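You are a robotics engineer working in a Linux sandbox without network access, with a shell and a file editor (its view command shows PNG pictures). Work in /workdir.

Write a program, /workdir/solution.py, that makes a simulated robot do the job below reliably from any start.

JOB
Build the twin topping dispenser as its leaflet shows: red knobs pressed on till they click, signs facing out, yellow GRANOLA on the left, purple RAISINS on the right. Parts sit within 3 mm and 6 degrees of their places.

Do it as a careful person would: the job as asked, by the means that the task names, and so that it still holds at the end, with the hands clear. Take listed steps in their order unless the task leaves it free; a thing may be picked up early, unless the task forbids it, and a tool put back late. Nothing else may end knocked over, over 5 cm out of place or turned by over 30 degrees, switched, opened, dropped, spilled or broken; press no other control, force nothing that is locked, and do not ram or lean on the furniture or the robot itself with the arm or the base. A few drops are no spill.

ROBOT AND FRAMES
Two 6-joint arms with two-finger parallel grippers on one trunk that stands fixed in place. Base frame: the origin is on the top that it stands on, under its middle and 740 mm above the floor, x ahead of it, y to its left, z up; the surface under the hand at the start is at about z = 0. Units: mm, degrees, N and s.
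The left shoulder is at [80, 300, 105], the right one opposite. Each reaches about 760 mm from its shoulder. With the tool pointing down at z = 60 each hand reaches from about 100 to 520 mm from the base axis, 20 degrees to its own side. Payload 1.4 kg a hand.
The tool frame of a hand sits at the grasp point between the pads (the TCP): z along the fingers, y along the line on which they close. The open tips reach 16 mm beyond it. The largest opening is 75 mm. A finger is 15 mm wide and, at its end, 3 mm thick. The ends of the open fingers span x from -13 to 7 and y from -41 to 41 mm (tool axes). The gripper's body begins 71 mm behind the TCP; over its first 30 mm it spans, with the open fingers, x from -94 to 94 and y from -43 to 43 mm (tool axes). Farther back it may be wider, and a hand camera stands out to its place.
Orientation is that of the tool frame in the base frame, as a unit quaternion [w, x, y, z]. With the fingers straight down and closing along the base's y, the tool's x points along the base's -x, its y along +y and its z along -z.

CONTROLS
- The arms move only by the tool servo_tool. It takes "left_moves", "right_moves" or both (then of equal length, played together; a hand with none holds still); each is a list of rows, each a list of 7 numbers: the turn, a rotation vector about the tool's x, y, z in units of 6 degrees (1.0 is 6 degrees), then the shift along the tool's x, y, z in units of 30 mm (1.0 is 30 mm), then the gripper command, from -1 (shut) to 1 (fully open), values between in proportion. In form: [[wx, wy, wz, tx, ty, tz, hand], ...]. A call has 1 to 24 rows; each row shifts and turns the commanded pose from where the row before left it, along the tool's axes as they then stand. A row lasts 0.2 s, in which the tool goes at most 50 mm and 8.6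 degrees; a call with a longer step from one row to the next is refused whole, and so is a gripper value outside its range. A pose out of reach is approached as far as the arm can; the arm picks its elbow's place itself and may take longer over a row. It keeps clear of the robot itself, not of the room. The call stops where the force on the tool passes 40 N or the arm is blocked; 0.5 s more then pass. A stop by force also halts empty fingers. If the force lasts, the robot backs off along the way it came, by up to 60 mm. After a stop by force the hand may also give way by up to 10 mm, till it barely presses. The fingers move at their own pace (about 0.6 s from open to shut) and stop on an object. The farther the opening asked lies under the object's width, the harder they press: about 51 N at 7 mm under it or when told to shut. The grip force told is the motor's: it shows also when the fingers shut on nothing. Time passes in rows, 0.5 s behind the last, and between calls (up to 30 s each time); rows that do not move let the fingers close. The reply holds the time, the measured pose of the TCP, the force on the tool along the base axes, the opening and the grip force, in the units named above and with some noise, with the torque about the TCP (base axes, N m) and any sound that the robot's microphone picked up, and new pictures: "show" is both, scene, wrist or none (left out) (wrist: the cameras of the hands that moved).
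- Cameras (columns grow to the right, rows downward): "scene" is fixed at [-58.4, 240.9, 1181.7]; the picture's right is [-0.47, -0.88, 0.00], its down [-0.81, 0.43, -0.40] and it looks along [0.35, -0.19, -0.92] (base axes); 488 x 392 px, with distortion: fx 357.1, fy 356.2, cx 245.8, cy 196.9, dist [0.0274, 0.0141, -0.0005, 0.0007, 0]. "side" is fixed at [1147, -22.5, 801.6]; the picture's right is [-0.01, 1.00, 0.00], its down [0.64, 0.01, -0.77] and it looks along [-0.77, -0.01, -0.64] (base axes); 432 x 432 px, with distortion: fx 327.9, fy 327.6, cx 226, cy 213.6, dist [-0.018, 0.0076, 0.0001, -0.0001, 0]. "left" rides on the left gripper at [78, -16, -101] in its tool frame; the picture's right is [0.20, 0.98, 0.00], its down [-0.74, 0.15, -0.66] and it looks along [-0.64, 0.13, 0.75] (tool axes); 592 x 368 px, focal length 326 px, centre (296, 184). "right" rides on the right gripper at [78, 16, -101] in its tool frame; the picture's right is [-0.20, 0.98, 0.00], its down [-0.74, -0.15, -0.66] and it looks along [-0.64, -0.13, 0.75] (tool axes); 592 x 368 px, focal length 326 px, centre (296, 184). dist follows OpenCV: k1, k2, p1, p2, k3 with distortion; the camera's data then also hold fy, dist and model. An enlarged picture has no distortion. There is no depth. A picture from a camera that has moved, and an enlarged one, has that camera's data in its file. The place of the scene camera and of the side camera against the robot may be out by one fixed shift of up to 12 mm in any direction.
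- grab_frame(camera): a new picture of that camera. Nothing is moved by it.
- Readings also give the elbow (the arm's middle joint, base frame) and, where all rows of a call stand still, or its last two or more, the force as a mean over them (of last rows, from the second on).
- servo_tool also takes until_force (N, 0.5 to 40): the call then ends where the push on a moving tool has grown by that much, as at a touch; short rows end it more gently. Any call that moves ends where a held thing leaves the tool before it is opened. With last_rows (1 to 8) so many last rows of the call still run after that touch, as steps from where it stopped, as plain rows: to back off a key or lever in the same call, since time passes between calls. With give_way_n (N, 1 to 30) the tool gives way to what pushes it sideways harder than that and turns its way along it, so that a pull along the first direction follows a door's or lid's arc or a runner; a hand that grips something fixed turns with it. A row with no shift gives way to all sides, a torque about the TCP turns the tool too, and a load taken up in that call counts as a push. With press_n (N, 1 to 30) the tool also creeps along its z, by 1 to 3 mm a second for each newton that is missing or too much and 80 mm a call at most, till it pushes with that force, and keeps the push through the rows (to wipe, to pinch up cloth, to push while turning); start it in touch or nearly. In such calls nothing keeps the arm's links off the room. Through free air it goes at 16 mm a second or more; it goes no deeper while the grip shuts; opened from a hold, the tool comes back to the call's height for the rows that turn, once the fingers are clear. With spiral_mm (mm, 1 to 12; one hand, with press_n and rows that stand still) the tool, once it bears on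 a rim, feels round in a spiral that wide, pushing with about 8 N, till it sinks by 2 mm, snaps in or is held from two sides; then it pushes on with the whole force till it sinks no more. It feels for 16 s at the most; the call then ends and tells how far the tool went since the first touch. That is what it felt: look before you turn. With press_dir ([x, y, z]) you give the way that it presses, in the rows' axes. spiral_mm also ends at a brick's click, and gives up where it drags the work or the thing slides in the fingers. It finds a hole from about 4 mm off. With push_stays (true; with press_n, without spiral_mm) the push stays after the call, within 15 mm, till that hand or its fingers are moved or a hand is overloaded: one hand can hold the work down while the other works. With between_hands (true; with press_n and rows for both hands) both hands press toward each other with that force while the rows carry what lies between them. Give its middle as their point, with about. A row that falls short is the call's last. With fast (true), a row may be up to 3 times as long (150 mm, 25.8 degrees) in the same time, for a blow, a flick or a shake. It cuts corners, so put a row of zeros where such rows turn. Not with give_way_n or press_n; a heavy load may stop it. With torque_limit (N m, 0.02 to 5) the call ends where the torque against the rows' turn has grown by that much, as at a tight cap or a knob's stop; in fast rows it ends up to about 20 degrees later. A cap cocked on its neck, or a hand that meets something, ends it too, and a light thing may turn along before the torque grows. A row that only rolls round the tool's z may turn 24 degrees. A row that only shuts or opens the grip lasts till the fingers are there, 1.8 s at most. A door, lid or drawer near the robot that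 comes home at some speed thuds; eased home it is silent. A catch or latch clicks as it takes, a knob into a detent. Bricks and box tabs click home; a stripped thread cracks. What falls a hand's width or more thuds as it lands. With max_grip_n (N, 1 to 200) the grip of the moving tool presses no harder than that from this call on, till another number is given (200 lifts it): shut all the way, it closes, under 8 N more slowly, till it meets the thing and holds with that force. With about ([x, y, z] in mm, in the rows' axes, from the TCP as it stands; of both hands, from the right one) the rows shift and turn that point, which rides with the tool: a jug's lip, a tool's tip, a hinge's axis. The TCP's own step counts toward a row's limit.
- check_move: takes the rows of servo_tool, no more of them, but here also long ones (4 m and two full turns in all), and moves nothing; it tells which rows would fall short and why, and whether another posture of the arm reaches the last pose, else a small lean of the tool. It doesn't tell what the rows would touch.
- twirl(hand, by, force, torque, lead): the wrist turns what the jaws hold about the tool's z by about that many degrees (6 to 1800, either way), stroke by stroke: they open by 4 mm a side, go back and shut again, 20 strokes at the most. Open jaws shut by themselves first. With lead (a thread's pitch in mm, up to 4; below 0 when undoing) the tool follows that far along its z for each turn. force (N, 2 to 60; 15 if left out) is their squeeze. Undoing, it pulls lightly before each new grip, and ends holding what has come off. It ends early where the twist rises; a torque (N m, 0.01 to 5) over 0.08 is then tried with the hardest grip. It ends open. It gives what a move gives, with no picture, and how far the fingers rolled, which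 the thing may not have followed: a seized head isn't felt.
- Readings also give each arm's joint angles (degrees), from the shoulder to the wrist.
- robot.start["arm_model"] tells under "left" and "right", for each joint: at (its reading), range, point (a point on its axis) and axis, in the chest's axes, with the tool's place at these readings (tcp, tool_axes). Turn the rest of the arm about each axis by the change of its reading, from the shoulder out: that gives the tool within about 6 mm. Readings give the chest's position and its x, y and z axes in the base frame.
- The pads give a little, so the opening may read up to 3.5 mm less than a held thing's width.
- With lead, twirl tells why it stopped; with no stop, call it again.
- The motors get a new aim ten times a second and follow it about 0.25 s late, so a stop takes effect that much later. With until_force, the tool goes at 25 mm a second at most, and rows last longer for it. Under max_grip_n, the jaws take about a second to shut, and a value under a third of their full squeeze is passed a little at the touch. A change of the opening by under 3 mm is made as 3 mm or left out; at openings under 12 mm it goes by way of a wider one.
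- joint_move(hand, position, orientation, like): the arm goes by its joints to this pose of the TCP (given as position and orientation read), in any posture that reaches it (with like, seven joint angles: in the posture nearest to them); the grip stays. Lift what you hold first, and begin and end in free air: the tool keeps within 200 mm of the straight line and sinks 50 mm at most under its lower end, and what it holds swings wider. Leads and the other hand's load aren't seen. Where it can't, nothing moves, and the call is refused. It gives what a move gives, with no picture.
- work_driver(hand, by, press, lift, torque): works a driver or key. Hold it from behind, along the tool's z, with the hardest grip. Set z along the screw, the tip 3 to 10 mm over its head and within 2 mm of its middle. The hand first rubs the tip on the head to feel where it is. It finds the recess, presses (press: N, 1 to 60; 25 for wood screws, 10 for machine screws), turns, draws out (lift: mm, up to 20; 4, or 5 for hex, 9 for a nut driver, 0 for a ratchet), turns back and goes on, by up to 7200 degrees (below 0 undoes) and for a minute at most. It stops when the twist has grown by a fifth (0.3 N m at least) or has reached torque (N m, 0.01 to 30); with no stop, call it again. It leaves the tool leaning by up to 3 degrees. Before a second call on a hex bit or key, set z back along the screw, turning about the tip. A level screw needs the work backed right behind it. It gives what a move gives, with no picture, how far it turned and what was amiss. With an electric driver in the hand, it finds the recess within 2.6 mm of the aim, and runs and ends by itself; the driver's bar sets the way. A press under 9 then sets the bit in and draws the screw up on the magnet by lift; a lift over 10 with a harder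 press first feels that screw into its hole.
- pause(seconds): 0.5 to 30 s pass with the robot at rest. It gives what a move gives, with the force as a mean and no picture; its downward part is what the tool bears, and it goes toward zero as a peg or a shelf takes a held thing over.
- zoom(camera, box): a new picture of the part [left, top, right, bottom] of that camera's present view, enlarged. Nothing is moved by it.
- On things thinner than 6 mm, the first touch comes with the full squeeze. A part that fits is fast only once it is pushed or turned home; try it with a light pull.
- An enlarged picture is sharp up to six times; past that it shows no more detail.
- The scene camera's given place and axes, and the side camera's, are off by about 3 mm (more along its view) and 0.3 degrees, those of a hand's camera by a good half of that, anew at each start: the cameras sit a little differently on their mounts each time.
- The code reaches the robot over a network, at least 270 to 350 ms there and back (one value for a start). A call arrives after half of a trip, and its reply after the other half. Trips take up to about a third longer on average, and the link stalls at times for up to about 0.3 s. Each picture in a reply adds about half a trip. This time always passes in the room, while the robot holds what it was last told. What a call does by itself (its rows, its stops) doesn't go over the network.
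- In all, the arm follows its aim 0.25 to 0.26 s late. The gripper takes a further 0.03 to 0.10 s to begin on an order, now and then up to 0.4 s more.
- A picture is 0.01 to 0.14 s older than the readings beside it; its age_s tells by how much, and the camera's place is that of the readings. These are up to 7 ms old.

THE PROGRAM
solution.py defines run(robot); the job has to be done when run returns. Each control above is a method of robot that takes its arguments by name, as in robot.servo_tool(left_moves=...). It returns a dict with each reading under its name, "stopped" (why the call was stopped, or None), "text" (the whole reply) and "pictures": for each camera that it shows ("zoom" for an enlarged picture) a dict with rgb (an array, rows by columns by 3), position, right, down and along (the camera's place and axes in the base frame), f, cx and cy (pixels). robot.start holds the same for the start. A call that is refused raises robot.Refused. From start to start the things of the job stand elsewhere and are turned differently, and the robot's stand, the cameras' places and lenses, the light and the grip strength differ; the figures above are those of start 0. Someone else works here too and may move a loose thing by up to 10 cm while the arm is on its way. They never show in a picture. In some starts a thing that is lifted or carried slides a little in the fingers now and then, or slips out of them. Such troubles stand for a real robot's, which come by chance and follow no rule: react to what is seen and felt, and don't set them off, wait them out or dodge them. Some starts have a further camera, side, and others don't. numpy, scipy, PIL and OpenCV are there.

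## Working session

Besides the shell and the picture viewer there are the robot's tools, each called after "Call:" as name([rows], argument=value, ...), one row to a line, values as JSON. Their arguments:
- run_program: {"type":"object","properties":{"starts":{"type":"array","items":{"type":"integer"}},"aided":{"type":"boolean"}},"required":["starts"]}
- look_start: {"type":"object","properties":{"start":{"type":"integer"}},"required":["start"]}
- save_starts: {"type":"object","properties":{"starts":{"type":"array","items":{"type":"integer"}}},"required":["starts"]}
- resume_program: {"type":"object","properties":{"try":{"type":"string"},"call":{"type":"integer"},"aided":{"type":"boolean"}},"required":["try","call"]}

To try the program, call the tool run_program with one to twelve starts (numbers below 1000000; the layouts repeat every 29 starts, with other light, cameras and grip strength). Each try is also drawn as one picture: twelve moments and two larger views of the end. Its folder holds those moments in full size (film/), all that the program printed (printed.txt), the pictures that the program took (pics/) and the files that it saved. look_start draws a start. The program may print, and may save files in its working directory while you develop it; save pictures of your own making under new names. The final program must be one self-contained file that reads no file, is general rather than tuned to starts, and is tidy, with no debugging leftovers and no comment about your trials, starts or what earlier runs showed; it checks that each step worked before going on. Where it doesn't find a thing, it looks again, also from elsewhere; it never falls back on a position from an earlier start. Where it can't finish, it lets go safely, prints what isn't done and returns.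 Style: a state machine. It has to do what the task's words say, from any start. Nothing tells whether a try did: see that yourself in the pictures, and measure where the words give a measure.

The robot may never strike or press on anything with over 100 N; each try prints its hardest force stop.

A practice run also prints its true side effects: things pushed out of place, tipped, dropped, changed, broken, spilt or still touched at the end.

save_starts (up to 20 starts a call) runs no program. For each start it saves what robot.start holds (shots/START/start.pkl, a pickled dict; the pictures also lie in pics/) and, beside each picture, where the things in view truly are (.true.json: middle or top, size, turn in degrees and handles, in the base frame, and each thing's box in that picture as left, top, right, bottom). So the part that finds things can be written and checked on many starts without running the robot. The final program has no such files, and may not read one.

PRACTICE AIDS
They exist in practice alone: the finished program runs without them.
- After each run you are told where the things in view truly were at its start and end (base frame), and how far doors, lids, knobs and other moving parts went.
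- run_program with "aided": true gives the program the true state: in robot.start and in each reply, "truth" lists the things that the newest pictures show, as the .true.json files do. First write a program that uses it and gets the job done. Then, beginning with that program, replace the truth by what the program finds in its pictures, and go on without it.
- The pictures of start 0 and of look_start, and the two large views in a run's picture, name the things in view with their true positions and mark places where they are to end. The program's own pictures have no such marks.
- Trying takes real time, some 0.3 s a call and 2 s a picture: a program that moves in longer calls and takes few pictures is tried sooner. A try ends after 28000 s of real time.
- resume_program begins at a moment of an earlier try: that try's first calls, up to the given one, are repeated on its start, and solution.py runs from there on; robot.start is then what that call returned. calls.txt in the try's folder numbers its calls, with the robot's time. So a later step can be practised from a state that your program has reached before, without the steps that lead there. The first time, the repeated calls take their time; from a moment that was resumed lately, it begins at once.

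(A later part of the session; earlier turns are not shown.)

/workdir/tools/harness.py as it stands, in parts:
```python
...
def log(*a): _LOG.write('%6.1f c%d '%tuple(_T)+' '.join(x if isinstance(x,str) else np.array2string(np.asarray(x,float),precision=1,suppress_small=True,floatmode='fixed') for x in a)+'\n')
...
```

```bash
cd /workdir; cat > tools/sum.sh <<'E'
#!/bin/bash
for d in /workdir/runs/$1*; do echo "== $(basename $d) $(tail -n1 $d/log.txt | cut -c1-30) snaps $(grep -c HEARD.*snap $d/log.txt)"; grep "PRINT\|PHANTOM\|FORGET\|STOP\|CRASH\|TIMEUP\|HEARD" $d/log.txt | grep -v "PRINT [a-z]* [01]: \[\|snap\|TURNED" | cut -c1-140 | head -${2:-24}; done
E
chmod +x tools/sum.sh; tools/sum.sh 043
```

```text
== 043_start108 1949.1 c1238 RSS 275 MB snaps 2
1181.6 c728   FORGET leaflet [663.7  15.1 129.6]
== 043_start109 1738.0 c978 RSS 270 MB snaps 2
 425.8 c212 PRINT grasp: the fingers met something
== 043_start110 1551.7 c957 RSS 278 MB snaps 2
  10.4 c11   ADD wheel [ 513.6 -159.7   20.3] 1.33 PHANTOM?
 142.0 c51 PRINT confirm: the housing isn't where it was
 142.0 c51   FORGET housing [ 281.3 -348.7   20.0]
== 043_start111 1106.5 c353 RSS 275 MB snaps 0
 120.7 c48 PRINT read_signs: the stand isn't where it was
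 120.7 c48   FORGET stand [244.6  29.3  54.0]
 306.9 c154 STOP stopped in row 11 (left hand): the held thing left the tool; the commanded pose is now the measured one
 306.9 c154 PRINT line_up: the move stopped: stopped in row 11 (left hand): the held thing left the tool; the commanded pose is now the meas
 306.9 c154   FORGET pan [276.9  36.1  40.6]
 702.4 c253 PRINT search: no pan is to be seen
1093.5 c351 PRINT not done: pan and the steps that follow
== 043_start112 1504.5 c906 RSS 259 MB snaps 2
 125.9 c38 PRINT confirm: the wheel isn't where it was
 125.9 c38   FORGET wheel [450.9  23.8  20.3]
== 043_start113 1504.5 c932 RSS 268 MB snaps 2
1066.6 c630 PRINT grasp: the fingers shut to 10.4 mm
1123.3 c662 PRINT grasp: the fingers shut to 10.6 mm
== 043_start114 1622.1 c998 RSS 269 MB snaps 2
 316.6 c140 STOP stopped in row 2 (left hand): the held thing left the tool; the commanded pose is now the measured one
 316.6 c140 HEARD heard: thud
 316.6 c140 PRINT carry: the move stopped: stopped in row 2 (left hand): the held thing left the tool; the commanded pose is now the measure
 316.6 c140   FORGET pan [330.5 106.7 122.6]
== 043_start115 1491.4 c917 RSS 283 MB snaps 2
 160.0 c63 PRINT grasp: the fingers shut to 0.0 mm
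 238.2 c104 PRINT set_down: the pan is held the other way round
== 043_start116 1398.1 c873 RSS 272 MB snaps 2
 113.5 c38 PRINT confirm: the left arm is held back
 131.3 c52   FORGET stand [344.3  -7.2  54.0]
== 043_start117 2415.4 c1137 RSS 262 MB snaps 2
   9.6 c8   ADD pan [ 373.7 -654.8   10.7] 1.19 PHANTOM?
   9.6 c8   ADD pan [421.0  51.2  10.7] 1.18 PHANTOM?
 126.9 c43 PRINT confirm: the knob isn't where it was
 126.9 c43   FORGET knob [ 154.7 -672.1   14.5]
 408.9 c202 PRINT approach: the chute isn't where it was
 408.9 c202   FORGET chute [ 173.5 -128.7   19.0]
1544.0 c853 PRINT choose: no hand can bring the raisins to its place
1612.3 c870 PRINT choose: no hand can bring the raisins to its place
1689.9 c900   FORGET raisins [200.3  -1.0  22.7]
1740.8 c917 PRINT choose: no hand can bring the raisins to its place
1790.1 c933 PRINT choose: no hand can bring the raisins to its place
1840.3 c949 PRINT choose: no hand can bring the raisins to its place
1886.1 c964 PRINT choose: no hand can bring the raisins to its place
1930.4 c980 PRINT choose: no hand can bring the raisins to its place
1980.1 c996 PRINT choose: no hand can bring the raisins to its place
2024.9 c1012 PRINT choose: no hand can bring the raisins to its place
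2066.9 c1027 PRINT choose: no hand can bring the raisins to its place
2115.4 c1043 PRINT choose: no hand can bring the raisins to its place
2159.7 c1058 PRINT choose: no hand can bring the raisins to its place
2205.6 c1073 PRINT choose: no hand can bring the raisins to its place
2251.0 c1088 PRINT choose: no hand can bring the raisins to its place
2302.5 c1103 PRINT choose: no hand can bring the raisins to its place
2351.8 c1118 PRINT choose: no hand can bring the raisins to its place
2400.0 c1134 PRINT choose: no hand can bring the raisins to its place
```

```bash
cd /workdir; ls; wc -l src/*
```

```text
__pycache__
old
pics
runs
shots
solution.py
src
start0
tools
v
   125 src/a_base.py
   178 src/b_shape.py
   134 src/c_models.py
   374 src/d_vision.py
   228 src/e_arm.py
   220 src/f_rig.py
   161 src/g_kinds.py
   526 src/h_plan.py
   342 src/i_sight.py
   757 src/j_job.py
  3045 total
```

```bash
cd /workdir; cat src/j_job.py
```

```text
# ---------------------------------------------------------------- the job

ASIDE = np.array([135.0, 12, 35, 10, 0, 0])
HOME = np.array([60.0, -15, 68, 55, 0, 0])
CRAMPED, PATIENCE, MISHAPS = 14.0, 160, 16
LETTERED, BLOCKED, BUTTED, WIGGLE = 2.2, 7.0, 2.8, 2.2
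WALLWARD = 2.5 * Y
SWAY = 7 * turns(Z, 8)[:, :2, 0]
PROBES = ((0, 0), (0, 0), (1.1, 0.6), (-1.1, -0.6), (-1.1, 1.1), (1.1, -1.1), (2, 0), (-2, 0), (0, 2), (0, -2))
SKEWS = (0, 0, 0, 0, 2.5, -2.5, 0, 0, 4, -4)


def outward(arm, q):
    return q * (SIDE[arm.name], 1, 1, 1, 1, 1)


class Job:
    """The state machine: each state does one step, checks it and gives the state that comes next."""

    def __init__(self, robot):
        self.rig = Rig(robot)
        self.bench = Bench(self.rig)
        self.sight = Sight(self.bench)
        self.arms = list(self.rig.arms.values())
        self.state, self.move, self.station, self.hold = self.wake, None, None, None
        self.calibrated, self.stage, self.probes, self.most, self.idle, self.mishaps, self.fumbles = False, 0, 0, 0, 0, 0, 0
        self.blind_spots, self.reviews, self.misreads = [], 0, 0
        self.presses, self.tugs, self.weight, self.snaps = 0, 0, 0, np.inf

    def step(self):
        placed = sum(t.station is not None for t in self.bench.things) if self.state == self.choose else 0
        if placed > self.most:
            self.most, self.idle, self.mishaps = placed, 0, 0
            self.bench.taboo, self.bench.daring = [], 0
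        self.idle += 1
        if self.idle > PATIENCE or self.mishaps > MISHAPS:
            self.state = self.give_up
        if self.snapped and self.state != self.recover:
            self.state = self.leave_knob
        try:
            self.state = self.state()
        except Exception as setback:
            self.note(setback)
            self.state = self.recover

    def note(self, setback):
        print(f"{self.state.__name__}: {setback}")
        self.trouble, self.mishaps, self.fumbles = setback, self.mishaps + 1, self.fumbles + 1
        reaching = (self.approach, self.grasp, self.carry, self.set_down, self.line_up, self.insert, self.press, self.withdraw,
                    self.shove)
        if self.state in reaching and (self.mishaps > 2 or not isinstance(setback, Lost)):
            self.bench.taboo.append((self.move.arm, self.move.arm.goal))

    @property
    def carrier(self):
        return next((arm for arm in self.arms if arm.load is not None), None)

    @property
    def snapped(self):
        return bool(self.carrier) and self.carrier.load.kind.name == "knob" and (self.rig.snaps > self.snaps or self.tugs > 1)

    # -------- ways of moving

    def other(self, arm):
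        return self.rig.arms[OTHER[arm.name]]

    def make_way(self, arm, postures):
        """Send the other arm home if it stands where this one has to go."""
        other = self.other(arm)
        balls = arm.balls(np.array(postures), WIDEST).reshape(-1, 4)
        for retreat in (HOME, ASIDE):
            if ball_gaps(balls, other.balls(other.q, other.gap)).min() < 55:
                self.travel(other, outward(other, retreat))

    def set_opening(self, arm, opening):
        """Have the fingers go to an opening with the next move, leaving a tight spot first."""
        before, room = arm.opening, ROOMY
        for arm.opening in np.linspace(before, opening, 5)[1:]:
            room = min(room, self.bench.room(arm, arm.goal[None])[0])
        if opening != before and room < 8:
            arm.opening = before
            self.travel(arm, lifted(arm.goal, VIA_POSTURES[1], 1))
        arm.opening = float(opening)

    def route(self, arm, goal):
        try:
            return self.bench.route(arm, goal)
        except Setback:
            other = self.other(arm)
            self.rig.move({other: self.bench.route(other, outward(other, HOME))})
            return self.bench.route(arm, goal)

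    def travel(self, arm, goal):
        self.rig.move({arm: self.route(arm, goal)})

    def posture(self, arm, tool):
        q = arm.solve(tool)
        if leeway(q) < 0:
            raise Setback(f"the {arm.name} arm doesn't reach")
        return q

    def arrive(self, arm, tool, check):
        """Travel to a pose, stopping a hand's width short of it to check that nothing has moved."""
        path = np.vstack([arm.goal, paced(arm, [arm.goal, *self.route(arm, self.posture(arm, tool))], 10)])
        left = np.linalg.norm(arm.frames(path)[:, 6, :3, 3] - tool[:3, 3], axis=1)
        stop = max(np.flatnonzero(left > 110), default=0)
        if stop:
            self.rig.move({arm: path[1:stop + 1]})
            self.rig.settle(arm, 3, 1)
        before = {t: t.pose for t in self.bench.things if t is not arm.load}
        check()
        if any(apart(pose, t.pose)[0] > 8 or apart(pose, t.pose)[1] > 10 for t, pose in before.items()):
            return False
        self.rig.move({arm: path[stop + 1:]}, 18)
        return True

    def watch(self, arm, postures, points):
        """Let the other arm look at the points from across this arm's own line of sight."""
        other = self.other(arm)
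        own_line = unit((arm.frames(postures[-1])[6] @ arm.camera.local)[:3, 3] - points.mean(0))
        q = self.bench.vantage(other, points, 220, 720,
                               lambda lines: -2 * (lines @ own_line) ** 2 - 1.5 * np.abs(lines[:, 2] - 0.35), postures)[1]
        if norm(q - other.goal) > 0.1:
            self.travel(other, q)
        self.make_way(arm, postures)

    def face(self, points, near, far, liking):
        """Bring the camera of whichever free arm does it best before the points. Gives that arm."""
        options = [(*self.bench.vantage(arm, points, near, far, liking), arm) for arm in self.arms if arm.load is None]
        cost, q, arm = min(options, key=lambda option: option[0])
        if np.isfinite(cost):
            self.set_opening(arm, WIDEST)
            self.travel(arm, q)
        return arm

    # -------- finding the parts

    def wake(self):
        self.rig.move({arm: [lifted(arm.q, VIA_POSTURES[0], 1), outward(arm, HOME), outward(arm, ASIDE)] for arm in self.arms})
        return self.survey

    def survey(self):
        """With the arms out of the way, find the things that are new or no longer where they were."""
        for arm in self.arms:
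            goal = outward(arm, ASIDE if arm.load is None else HOME)
            if norm(arm.goal - goal) > 1:
                self.travel(arm, goal)
        points = table_points(40)
        view = self.sight.overview = self.rig.panorama("scene", np.vstack([points, points[points[:, 0] > 500] + 260 * Z]), 0.8)
        if self.bench.things:
            fit = self.sight.follow_stand(self.sight.fit([view]))
            fit.undo()
            for thing in fit.things[:]:
                least = 0.3 if thing.kind.holds or thing.kind.name == "stand" else PRESENT
                if thing.parent is None and fit.lacks(thing, 12, least * thing.kind.clarity):
                    self.sight.forget(thing)
        self.sight.find(view)
        self.sight.fit([view]).accept()
        self.sight.chart()
        hidden = points[~view.shows(points + 15 * Z) & (ball_gaps(np.c_[points, np.full(len(points), 25)], FURNITURE) > 0)]
        near = hidden[np.argsort(np.linalg.norm(hidden - (250, 0, 0), axis=1))]
        self.blind_spots = [t.middle * (1, 1, 0) for t in self.bench.lost] + list(near[:len(near) // 2]) + list(table_points(230))
        if self.carrier and not self.carrier.load.carried:
            self.carrier.load = None
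        if not self.calibrated:
            return self.calibrate
        if self.carrier:
            return self.carry if self.carrier.load in self.bench.things and self.fumbles < 3 else self.lay_aside
        return self.choose

    def search(self):
        """Look for what is missing from close by: where it was, where the scene camera is blind, and then all over."""
        if not self.blind_spots:
            self.sight.phantoms = []
            raise Setback(f"no {' and no '.join(self.sight.missing())} is to be seen")
        spot = self.blind_spots.pop(0)
        arm = self.face(spot + 45 * COMPASS + 15 * Z, 260, 480, lambda lines: 2 * lines[:, 2])
        view = self.rig.view(arm.name)
        self.sight.accept(self.sight.fit([view]))
        self.sight.find(view)
        self.sight.chart()
        spots = np.reshape(self.blind_spots, (-1, 3))
        seen = [k for k in unhidden(view, spots + 15 * Z, self.sight.hiders()) if norm(spots[k] - spot) < 130]
        self.blind_spots = list(np.delete(spots, seen, 0))
        return self.choose

    def confirm(self):
        """Look from close by at a thing that so far was only seen from afar."""
        thing = next(t for t in self.bench.things if not t.proven)
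        if thing.station is not None:
            return self.examine(thing, np.zeros(3))
        arm = self.face(apply(thing.pose, thing.shape.skin), 150 + thing.shape.radius, 320 + 2 * thing.shape.radius,
                        lambda lines: -2 * np.abs(lines[:, 2] - 0.7))
        if thing.fell:
            self.sight.reconsider(self.rig.view(arm.name), thing)
        self.sight.look(thing, arm)
        if not self.sight.convinces(thing):
            raise Lost(thing)
        thing.proven = True
        return self.choose

    def read_signs(self):
        """Tell the lettered face of each sign from the plain one, before the dispenser stands in the way."""
        sign = next(t for t in self.bench.things if t.unread)
        face = apply(sign.pose, np.array([(x, y, z) for x in (-18, 0, 18) for y in (-3, 3) for z in (16, 30)], float))
        arm = self.face(face, 130, 360, lambda lines: 8 * np.minimum(np.abs(lines @ sign.pose[:3, 1]), 0.65))
        self.sight.look(sign, arm)
        side, streaks = self.sight.lettering(arm.name, sign)
        if streaks is None:
            self.misreads += 1
            if self.misreads < 4:
                return self.choose
            print(f"the {sign.kind.name} sign can't be read; it is taken to face as it was left, or else toward the robot")
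            side, streaks = -1 if sign.handled else -np.sign(sign.pose[:3, 1] @ (X - Z)), np.inf
        if (streaks > LETTERED) == (side > 0):
            sign.pose = sign.pose @ HALF_TURN
        sign.unread, self.misreads = False, 0
        return self.choose

    def calibrate(self):
        """Each arm learns where its hand truly is by looking at the things from postures that differ widely."""
        for arm in self.arms:
            near = sorted(self.bench.things, key=lambda t: norm(t.middle - arm.shoulder[:3, 3] - 250 * X))[:8]
            point, done = np.mean([t.middle for t in near], axis=0), []
            postures, eyes = self.bench.viewpoints(arm, point, 300, 600)
            postures = postures[(eyes[:, 2] > 230) & (np.abs(postures[:, 0]) < 100)][:400]
            postures = postures[(self.bench.room(arm, postures) > 35) & (arm.balls(postures, WIDEST)[:, :-LINK_COUNT, 2].min(1) > 150)]
            for _ in range(8):
                spread = [np.linalg.norm(postures - q, axis=1) for q in done] or [-np.linalg.norm(postures - lifted(postures, VIA_POSTURES[0], 1) * (1, 1, 1, 1, 0, 0), axis=1)]
                best = np.argmax(np.min(spread, axis=0))
                self.travel(arm, postures[best])
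                view = self.rig.view(arm.name)
                fit = self.sight.fit([view])
                if sum(fit.support[t] * fit.seen[t] for t in fit.things) > 0.3 * sum(fit.seen.values()) + 20:
                    self.sight.accept(fit)
                    done.append(postures[best])
                    for thing in [t for t in fit.things if fit.seen[t] > 15]:
                        self.sight.audit([view], thing)
                    self.sight.find(view)
                else:
                    fit.undo()
                postures = np.delete(postures, best, 0)
                if len(done) == 4:
                    break
            self.travel(arm, outward(arm, HOME))
        for camera in self.rig.fixed:
            view = self.rig.view(camera, self.sight.middles() + 60 * Z)
            self.sight.fit([view]).accept()
        self.sight.chart()
        self.calibrated = True
        return self.choose

    # -------- bringing a part

    def open_seats(self):
        """The kinds and stations of the first step that isn't done."""
        for step in STEPS:
            seats = [(name, k) for k, name in enumerate(step) if not any(t.station == k for t in self.bench.all(name))]
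            if seats:
                return seats
        return []

    def choose(self):
        self.bench.busy, self.fumbles = np.zeros((0, 3)), 0
        for thing in self.bench.things if self.bench.all("stand") else []:
            if thing.station is not None and thing.kind.name in ("pan", *BASES) and not self.sits(thing):
                return self.plan_shove(thing) if thing.kind.name == "pan" else self.examine(thing, np.zeros(3))
        seats = self.open_seats()
        if not seats and "stand" not in self.sight.missing():
            return self.review
        needed = {"stand", *(name for name, _ in seats)} if not self.blind_spots else {*STOCK} - {"leaflet", "rack"}
        if needed & {*self.sight.missing()}:
            return self.search
        if not all(t.proven for t in self.bench.things):
            return self.confirm
        if any(t.unread for t in self.bench.things):
            return self.read_signs
        rescue = seats == [("hopper", 0), ("hopper", 1)] and plan_rescue(self.bench)
        if rescue:
            self.move, self.station = rescue, None
            return self.approach if self.permitted(taking=True) else self.choose
        moves = {(thing, station): plan_move(self.bench, thing, station)
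                 for name, station in seats for thing in self.bench.all(name) if thing.station is None}

        def total(pair, foresee=False):
            """The cost of this move and of the one that is then left, for which the first part may be in the way."""
            later = [(t, s) for t, s in moves if t is not pair[0] and s != pair[1]]
            with self.bench.supposing(*pair):
                costs = [(plan_move(self.bench, *other) if foresee else moves[other]).cost for other in later]
            return min(moves[pair].cost, 999) + 0.99 * min(costs + [99]) - 0.5 * pair[0].relays * (len(moves) > 1)

        totals = {}
        for pair in sorted(moves, key=total):
            if total(pair) < min(totals.values(), default=np.inf) - 2:
                totals[pair] = total(pair, foresee=True)
        thing, self.station = min(totals, key=totals.get)
        self.move = moves[thing, self.station]
        return self.begin(lambda: plan_move(self.bench, thing, self.station), self.approach, self.choose)

    def begin(self, plan, onward, again):
        """Go on with the planned move, or first with one that makes room for it. If there is none, the hands are let
        come nearer to the arms' own columns."""
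< truncated lines 305-458 >
...tool = arm.q, False, arm.hand.pose
        self.lose(arm)
        self.rig.grip(arm, spare(arm.gap))
        self.rig.line(arm, moved(tool, STAND_OFF * backward(tool)))
        return self.survey

    # -------- putting it in

    def miss(self, offset):
        """How far the leading end of the carried part is off an offset of its way, as a share of its play."""
        thing = self.move.thing
        place = thing.kind.twin(self.place(offset), thing.pose)
        error = apply(thing.pose, thing.kind.lead) - apply(place, thing.kind.lead)
        error = np.abs(error @ self.bench.stand.pose[:3, :3]).max(0)
        return max((error / thing.kind.play).max(), apart(thing.pose, place)[1] / 3)

    def shortfall(self, offset):
        return (self.move.thing.pose - self.place(offset))[:3, 3] @ self.move.target.out

    def line_up(self):
        """Go to the next point of the way and correct by sight, most closely at the last one before the seat."""
        arm, thing, way = self.move.arm, self.move.thing, self.move.way
        last, offset = self.stage == len(way) - 3, way[self.stage]
        if last:
            offset = offset + self.aside()
        for within in (0.55, 0.65, 0.75, 0.85, 1.0, 1.1, 1.2, 1.5, 1.8) if last else (3, 3, 3, 4, 4):
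            self.rig.line(arm, self.tool_at(offset))
            if arm.stray() > BLOCKED and self.stage:
                return self.withdraw
            self.rig.settle(arm, within * min(thing.kind.play), 2)
            self.check_load(afar=True)
            self.check_base()
            if self.miss(offset) < within:
                self.stage += not last
                return self.insert if last else self.line_up
        raise Setback(f"the {thing.kind.name} doesn't come into line")

    def check_base(self, nudged=False):
        """Make sure that the part on which the carried one is to sit is still in its own seat."""
        base = self.bench.base_of(self.move.thing.kind, self.station)
        if base and base.kind.name in BASES and (nudged or not base.proven):
            base.pose = base.kind.twin(self.bench.seat(base.kind, base.station), base.pose)
            self.sight.unsettle(base)
            self.sight.look(base, self.move.arm, afar=True)
            base.proven = True
            if not nudged and not self.sits(base):
                raise Setback(f"the {base.kind.name} seems out of its seat")

    def aside(self):
        """After a miss, the part is tried a little off the line that the pictures give."""
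        u, v = PROBES[self.probes]
        name = self.move.thing.kind.name
        return 0.8 * u * X if name in SIGNS else u * X + v * (Z if name == "knob" else Y)

    def insert(self):
        """Go just inside the base part, and on if nothing holds the part back. A sign slides down the hopper's wall,
        and a pan is wiggled, so that it drops between its rails."""
        arm, name, way = self.move.arm, self.move.thing.kind.name, self.move.way
        inside = way[-2] + self.aside()
        if name in SIGNS:
            inside = inside + WALLWARD * min(1 + self.probes, 2)
            self.rig.line(arm, self.tool_at(inside + way[-3] - way[-2]), 6)
        self.rig.line(arm, self.tool_at(inside), 6)
        self.rig.settle(arm, 1.2, 1)
        if name in SIGNS:
            self.check_base(nudged=True)
        elif self.shortfall(inside) > 1.8:
            self.check_load(afar=True)
        if self.shortfall(inside) > BUTTED or name == "knob" and arm.lag() > BUTTED:
            return self.withdraw
        for side in (WIGGLE, -WIGGLE) if name == "pan" else ():
            self.rig.line(arm, self.tool_at(way[-2] + side * X - Z), 6)
        self.rig.line(arm, self.tool_at(way[-1]), 6)
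        self.rig.settle(arm, 1.2, 3 if name in ("pan", "knob") else int(name not in SIGNS))
        if name == "knob":
            return self.withdraw if arm.lag() > 1.3 * BUTTED else self.brace
        return self.release

    def brace(self):
        """Hold the stand down with the free hand, if that gets there."""
        arm, other = self.move.arm, self.other(self.move.arm)
        self.set_opening(other, 0)
        self.hold, self.weight = None, 0
        for tool, tip, force in itertools.islice(plan_brace(self.bench, arm, arm.goal, self.station), 6):
            q = other.solve(tool)
            if not self.rig.allows(other, np.array([q, q - force * other.bend(q, tip)[:, 2]]), 0):
                continue
            try:
                route = self.bench.route(other, self.posture(other, moved(tool, STAND_OFF * Z)))
            except Setback:
                continue
            self.rig.move({other: route})
            self.rig.settle(other, 2, 1)
            self.sight.look(self.bench.stand, other)
            self.rig.line(other, moved(tool, -2 * Z))
            self.hold = Push(other, tip)
            for share in (0.3, 0.7, 1):
                self.weight = share * force if self.rig.bear(self.hold, -share * force * Z) else self.weight
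            break
        return self.press

    def press(self):
        """Push the knob harder and harder, swaying the push, till it snaps. The push slants down, which keeps the
        housing in its seat, and more so if nothing holds the stand; it is flattened where the robot won't go so low."""
        arm, knob, axes = self.move.arm, self.move.thing, self.bench.stand.pose[:3, :3]
        push, start = Push(arm, apply(knob.pose, (6 + 5 * (self.presses % 3)) * Z)), self.shortfall(np.zeros(3))
        thrusts = [unit(axes @ (THRUST * (1, 1, slant))) for slant in (1.5, 1.2, 1, 0.85)[2 * (self.weight > 10):]]
        sways = [*SWAY / (1 + self.presses % 3) @ [axes[:, 0], cross(axes[:, 0], thrusts[0])], np.zeros(3)]
        with contextlib.suppress(Setback):
            for force in np.arange(6, 43, 2.8):
                if not any(self.rig.bear(push, force * thrust, sways if force > 18 else ()) for thrust in thrusts) \
                        or self.snapped or norm(arm.force) > min(26 + 3 * self.presses, 34) or self.shortfall(np.zeros(3)) < start - 16:
                    break
        self.rig.relax(push)
        if self.hold:
            self.rig.relax(self.hold)
            self.rig.line(self.hold.arm, moved(self.hold.arm.frames(self.hold.rest)[6], STAND_OFF * Z))
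        self.sight.unsettle(self.bench.stand)
        self.presses += 1
        return self.leave_knob if self.snapped else self.try_knob

    def try_knob(self):
        """A snap may go unheard: a knob that stands a light pull twice, with a new press between, is fast.
        One that comes off is lined up anew."""
        arm, way = self.move.arm, self.move.way
        self.check_load(afar=True)
        self.rig.line(arm, self.tool_at(way[self.stage]), slack=40)
        if arm.lag() > BLOCKED:
            self.tugs += 1
            self.rig.line(arm, self.tool_at(way[-1]))
            return self.leave_knob if self.snapped else self.brace
        self.tugs = 0
        if self.presses % 3 == 0:
            raise Setback("the knob doesn't snap")
        return self.carry

    def leave_knob(self):
        """A knob that has snapped is never taken again, for its wheel would come with it."""
        with contextlib.suppress(Setback):
            self.sight.look(self.move.thing, self.move.arm, afar=True)
            self.rig.line(self.move.arm, self.tool_at(np.zeros(3)))
        self.presses = self.tugs = 0
        self.let_go(self.bench.stand, self.place(np.zeros(3)))
        return self.choose

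    def withdraw(self):
        """Take the part back, to try it a little aside, and a sign also turned a little."""
        arm, way = self.move.arm, self.move.way
        if self.shortfall(way[self.stage]) > 2 and self.stage:
            self.stage -= 1
        arm.trim = 0.5 * arm.trim
        self.rig.line(arm, self.tool_at(way[self.stage]))
        if self.move.thing.kind.name in SIGNS:
            self.check_base(nudged=True)
        self.probes += 1
        if self.probes == len(PROBES):
            raise Setback(f"the {self.move.thing.kind.name} doesn't go in")
        if self.move.thing.kind.name in SIGNS:
            self.move.twin = turn(Z, SKEWS[self.probes] - SKEWS[self.probes - 1]) @ self.move.twin
        return self.line_up

    def release(self):
        thing, stand = self.move.thing, self.bench.stand
        place = moved(self.bench.seat(thing.kind, self.station), stand.pose[:3, :3] @ np.minimum(self.move.way[-1], 0))
        self.let_go(stand, thing.kind.twin(place, thing.pose))
        return self.inspect

    def seat_error(self, thing):
        seat = self.bench.seat(thing.kind, thing.station)
        return twist(inv(seat) @ thing.kind.twin(thing.pose, seat))

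    def perching(self, thing):
        """How much a pan looks like riding on a rail or on its stop: 1 if it fully does."""
        return max(self.seat_error(thing)[5] / 3, norm(self.seat_error(thing)[:2]) / 4.3) * (thing.kind.name == "pan")

    def sits(self, thing):
        """Whether a part is seen in its seat. One that has passed a close look is given the benefit of a poorer one."""
        error = self.seat_error(thing)
        way, angle, most = norm(error[3:]), norm(error[:3]), 3.6 if thing.passed and thing.kind.name != "pan" else 2.6
        return thing.stuck or (way < 7 and angle < 9 if thing.kind.name in SIGNS else way < most and angle < 4.5)

    def inspect(self):
        """Look whether the part sits; if that isn't plain, look again from another side."""
        arm, thing = self.move.arm, self.move.thing
        thing.proven = False
        if self.sight.look(thing, arm, afar=True).evidence(thing) < 12 or not self.sits(thing) or self.perching(thing) > 0.33:
            return self.examine(thing, unit(arm.camera.pose[:3, 3] - thing.middle))
        return self.judge(thing)

    def examine(self, thing, own_line):
        arm = self.face(apply(thing.pose, thing.shape.skin), 180, 450,
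                        lambda lines: -2 * (lines @ own_line) ** 2 - 1.5 * np.abs(lines[:, 2] - 0.35))
        self.sight.unsettle(thing)
        self.sight.look(thing, arm, afar=True)
        return self.judge(thing)

    def judge(self, thing):
        """A part that doesn't sit is taken up again, but a pan that lies in its rails is pushed home."""
        perched, askew = self.perching(thing) > 0.6, np.abs(self.seat_error(thing)[2:4]).max() > 2.5
        thing.proven, thing.passed = True, self.sits(thing) and not perched
        if not thing.passed and (thing.kind.name != "pan" or perched or askew):
            thing.station = None
        return self.choose

    def plan_shove(self, pan):
        def plan():
            return plan_push(self.bench, pan, pan.station, -self.seat_error(pan)[4])

        self.move, self.station = plan(), pan.station
        return self.begin(plan, self.shove, self.choose)

    def shove(self):
        arm, pan, way = self.move.arm, self.move.thing, self.move.way
        tools = self.way_tools(self.move.hold)
        self.make_way(arm, [self.posture(arm, tools[1])])
        self.set_opening(arm, NARROWEST)
        if not self.arrive(arm, tools[0], lambda: self.sight.look(pan, arm)):
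            return self.choose
        self.rig.settle(arm, 1.5, 2)
        self.sight.look(pan, arm)
        for offset in (way[1], way[-1] + 3 * Y):
            self.rig.line(arm, self.place(offset) @ self.move.hold, 6)
            self.rig.settle(arm, 1.5, 3)
        pan.pose = self.place(np.zeros(3))
        self.sight.unsettle(pan)
        for offset in (way[1], way[0]):
            self.rig.line(arm, self.place(offset) @ self.move.hold)
        return self.inspect

    # -------- setbacks and the end

    def back_off(self, arm):
        """Stop pressing on whatever holds the arm back, and come away from it: back along the trail, or else upward."""
        if arm.load is None and arm.gap > arm.opening + 1:
            arm.opening = float(spare(arm.gap))
        trail, tool = np.array([*arm.trail, arm.q]), arm.frames(arm.q)[6]
        places = arm.reading_at(trail)[:, :3, 3]
        nearest = np.argmin(np.linalg.norm(places[:-1] - places[-1], axis=1)) if arm.trail else 0
        back = trail[nearest::-1]
        way = np.cumsum(np.linalg.norm(np.diff(places[nearest::-1], axis=0, prepend=places[-1:]), axis=1))
        free = self.bench.room(arm, back) > 6
        ways = [back[:np.argmax(np.r_[(way > least) & free | (way > 55 + least), True]) + 1] for least in (15, 45)] \
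            + [arm.solve(moved(tool, 40 * out)[None]) for out in (Z, backward(tool))] + [[lifted(arm.q, VIA_POSTURES[1], 0.3)]]
        for way in [w for w in ways if np.isfinite(w).all()]:
            arm.goal, arm.trim = arm.q, np.zeros(6)
            try:
                self.rig.grip(arm, arm.opening)
                self.rig.move({arm: way}, CREEP, slack=25)
                break
            except Setback as setback:
                print(f"back_off: {setback}")
        arm.jolted = False

    def recover(self):
        arm, carrier = self.move.arm if self.move else None, self.carrier
        if carrier and carrier.gap < 1:
            self.lose(carrier)
        elif self.snapped or carrier and self.tugs:
            return self.leave_knob
        elif isinstance(self.trouble, Lost):
            self.sight.forget(self.trouble.thing)
        for each in self.arms:
            each.trim = np.zeros(6)
            if each.jolted or each is arm and self.bench.room(each, each.q[None])[0] < 6:
                self.back_off(each)
        return self.survey

    def review(self):
        """Look over the parts that could have been nudged since they were put in."""
        self.reviews += 1
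        for (names, near), station in itertools.product(((("hopper", "cover"), 300), (("pan",), 220)), range(2)):
            parts = [t for t in self.bench.things if t.station == station and t.kind.name in names]
            front = -self.bench.stand.pose[:3, 1]
            arm = self.face(np.vstack([apply(t.pose, t.shape.skin[:12]) for t in parts]), near, near + 320,
                            lambda lines: 2 * lines @ unit(front + 0.5 * Z))
            for thing in parts:
                self.sight.look(thing, arm, afar=True)
                if not self.sits(thing) and self.reviews < 3:
                    self.move, self.station = None, station
                    return self.examine(thing, unit(arm.camera.pose[:3, 3] - thing.middle))
        return self.finish

    def give_up(self):
        seats = self.open_seats()
        print(f"not done: {', '.join(name for name, _ in seats)} and the steps that follow" if seats else "not checked to the end")
        for step in [self.lay_aside] * bool(self.carrier) + [self.finish]:
            try:
                step()
            except Exception as setback:
                self.note(setback)

    def finish(self):
        for arm in self.arms:
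            self.travel(arm, outward(arm, HOME))


def run(robot):
    job = Job(robot)
    while job.state:
        job.step()
```

```bash
cd /workdir; sed -n 300,462p src/j_job.py
```

```text
        return self.begin(lambda: plan_move(self.bench, thing, self.station), self.approach, self.choose)

    def begin(self, plan, onward, again):
        """Go on with the planned move, or first with one that makes room for it. If there is none, the hands are let
        come nearer to the arms' own columns."""
        thing = self.move.thing
        if self.move.cost > CRAMPED:
            clearing = plan_clearing(self.bench, plan, self.move.cost, thing, self.station)
            if clearing:
                self.move, self.station, onward = clearing, None, self.approach
        if not np.isfinite(self.move.cost) and self.bench.daring < BERTH - 4:
            self.bench.daring += 4
            return again
        if not np.isfinite(self.move.cost) and thing.parent is self.bench.stand:
            print(f"the {thing.kind.name} may not sit well, and no hand gets at it")
            thing.station, thing.stuck = self.station, True
            return again
        if not np.isfinite(self.move.cost):
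            thing.proven, thing.fell = False, True
            raise Setback(f"no hand can bring the {thing.kind.name} to its place")
        return onward if self.permitted(onward == self.approach) else again

    def permitted(self, taking):
        move = self.move
        source = [moved(move.thing.pose, offset) @ move.hold for offset in LIFT[0, [0, -1]]]
        return self.allowed(self.way_tools(move.hold)) and (not taking or self.allowed(source))

    def way_tools(self, hold):
        return [self.place(offset) @ hold for offset in self.move.way]

    def allowed(self, tools):
        """Ask the robot about poses of the hand, and about some around the last; what it refuses is shunned."""
        arm, margin = self.move.arm, max(6 - len(self.bench.taboo) // 2, 0)
        postures = arm.solve(np.array([*tools, *(moved(tools[-1], margin * step) for step in (X, Y, -X, -Y, -Z))]))
        reached = postures[leeway(postures) > -9]
        self.make_way(arm, reached)
        if len(self.bench.taboo) > 16 or self.rig.allows(arm, reached, spare(self.move.width)):
            return True
        self.bench.taboo.append((arm, postures[len(tools) - 1]))
        if len(self.bench.taboo) % 4 == 0:
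            self.travel(arm, outward(arm, HOME))
        return False

    def approach(self):
        arm, thing = self.move.arm, self.move.thing
        tool = thing.pose @ self.move.hold
        self.make_way(arm, [self.posture(arm, tool)])
        self.set_opening(arm, spare(self.move.width))
        if not self.arrive(arm, moved(tool, STAND_OFF * backward(tool)), lambda: self.sight.look(thing, arm)):
            return self.choose
        self.rig.settle(arm, 2, 1)
        self.sight.look(thing, arm)
        way, angle = apart(tool, thing.pose @ self.move.hold)
        return self.grasp if way < 10 and angle < 10 else self.choose

    def grasp(self):
        arm, thing, hold = self.move.arm, self.move.thing, self.move.hold
        tool, thing.handled = thing.pose @ hold, True
        self.rig.line(arm, moved(tool, 16 * backward(tool)))
        self.rig.line(arm, tool)
        self.rig.settle(arm, 1.0, 1)
        if arm.lag() > 5:
            raise Setback("the fingers met something")
        self.rig.settle(arm, 1.0, 1)
        self.rig.grip(arm, 0)
        miss = twist(shift(-PAD) @ inv(arm.hand.pose) @ thing.pose @ hold @ shift(PAD)) * (0, 1, 0, 1, 0, 1)
        gap = arm.gap
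        if gap < 0.5 or not -4 < gap + 1.5 - self.move.width < 6.5:
            self.rig.grip(arm, spare(max(gap, self.move.width)))
            raise Setback(f"the fingers shut to {gap} mm")
        self.move.width = max(self.move.width, gap + 1.5)
        arm.load, lift = thing, LIFT[0, 0] if thing.parent is None else self.bench.stand.pose[:3, :3] @ thing.kind.ways[0, -3]
        thing.station, thing.stuck, thing.passed = None, False, False
        thing.ride_on(arm.hand, arm.hand.pose @ shift(PAD) @ untwist(miss) @ shift(-PAD) @ inv(hold))
        self.sight.unsettle(thing)
        self.rig.line(arm, moved(tool, lift))
        return self.carry

    def check_load(self, afar=False):
        arm = self.carrier
        if abs(arm.gap + 1.5 - self.move.width) > 7:
            raise Lost(arm.load)
        before = arm.load.local
        self.sight.look(arm.load, arm, afar)
        if apart(before, arm.load.local)[1] > 60:
            raise Setback(f"the {arm.load.kind.name} is held the other way round")

    def place(self, offset):
        """Where the carried part is to be at an offset of its way."""
        site = self.move.target
        if site.station is None:
            return moved(site.pose @ self.move.twin, offset)
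        return moved(self.bench.seat(site.thing.kind, site.station) @ self.move.twin, self.bench.stand.pose[:3, :3] @ offset)

    def tool_at(self, offset):
        return self.place(offset) @ inv(self.move.thing.local)

    def carry(self):
        arm, thing = self.carrier, self.carrier.load
        self.check_load()
        base = self.bench.base_of(thing.kind, self.station) if thing.kind.base in BASES else None
        if (thing.kind.name, self.station) not in self.open_seats() or base and not self.sits(base):
            self.station = None
        move = plan_move(self.bench, thing, self.station, arm, self.move.width, self.move.cost + 3)
        if not np.isfinite(move.cost):
            return self.lay_aside
        self.move = move
        if not self.allowed(self.way_tools(inv(thing.local))):
            return self.carry
        self.stage, self.probes, self.tugs, self.snaps = 0, 0, 0, self.rig.snaps
        postures, seated = [self.posture(arm, self.tool_at(offset)) for offset in self.move.way[:-2]], self.move.target.station is not None
        if seated:
            self.watch(arm, postures, apply(self.place(self.move.way[-3]), thing.shape.skin))
        else:
            self.make_way(arm, postures)
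        way, angle = apart(thing.pose, self.place(self.move.way[-3]))
        if seated and way < 15 and angle < 15:
            self.stage = len(self.move.way) - 3
        elif not self.arrive(arm, self.tool_at(self.move.way[0]), self.check_load):
            return self.carry
        return self.line_up if seated else self.set_down

    def let_go(self, parent, pose):
        arm, thing, out = self.move.arm, self.move.thing, self.move.target.out
        arm.load, thing.station, self.snaps = None, self.move.target.station, np.inf
        thing.ride_on(parent, pose)
        self.sight.unsettle(thing)
        self.rig.grip(arm, spare(self.move.width, True))
        tool = arm.frames(arm.goal)[6]
        self.rig.line(arm, moved(tool, STAND_OFF * backward(tool, out)))

    def set_down(self):
        arm, thing = self.move.arm, self.move.thing
        self.rig.settle(arm, 1.5, 2)
        self.check_load()
        self.rig.line(arm, self.tool_at(np.zeros(3)))
        self.rig.settle(arm, 1.0, 1)
        pose = self.place(np.zeros(3))
        thing.relays, thing.tumbled = thing.relays + 1, thing.tumbled and pose[2, 2] < 0.9
        self.let_go(None, moved(pose, (thing.pose - pose)[:3, 3] * (1, 1, 0)))
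        self.sight.look(thing, arm)
        return self.choose

    def lose(self, arm):
        thing, arm.load = arm.load, None
        thing.ride_on(None, thing.pose)
        self.sight.forget(thing)

    def lay_aside(self):
        """Put down a part that can't be put in as it is held, and find it anew."""
        arm = self.carrier
        tool = plan_drop(self.bench, arm)
        try:
            self.travel(arm, self.posture(arm, moved(tool, STAND_OFF * Z)))
            self.rig.line(arm, tool)
        except Setback:
            if apart(arm.hand.pose, tool)[0] > 90:
                raise
            arm.goal, arm.jolted, tool = arm.q, False, arm.hand.pose
        self.lose(arm)
        self.rig.grip(arm, spare(arm.gap))
        self.rig.line(arm, moved(tool, STAND_OFF * backward(tool)))
        return self.survey
```

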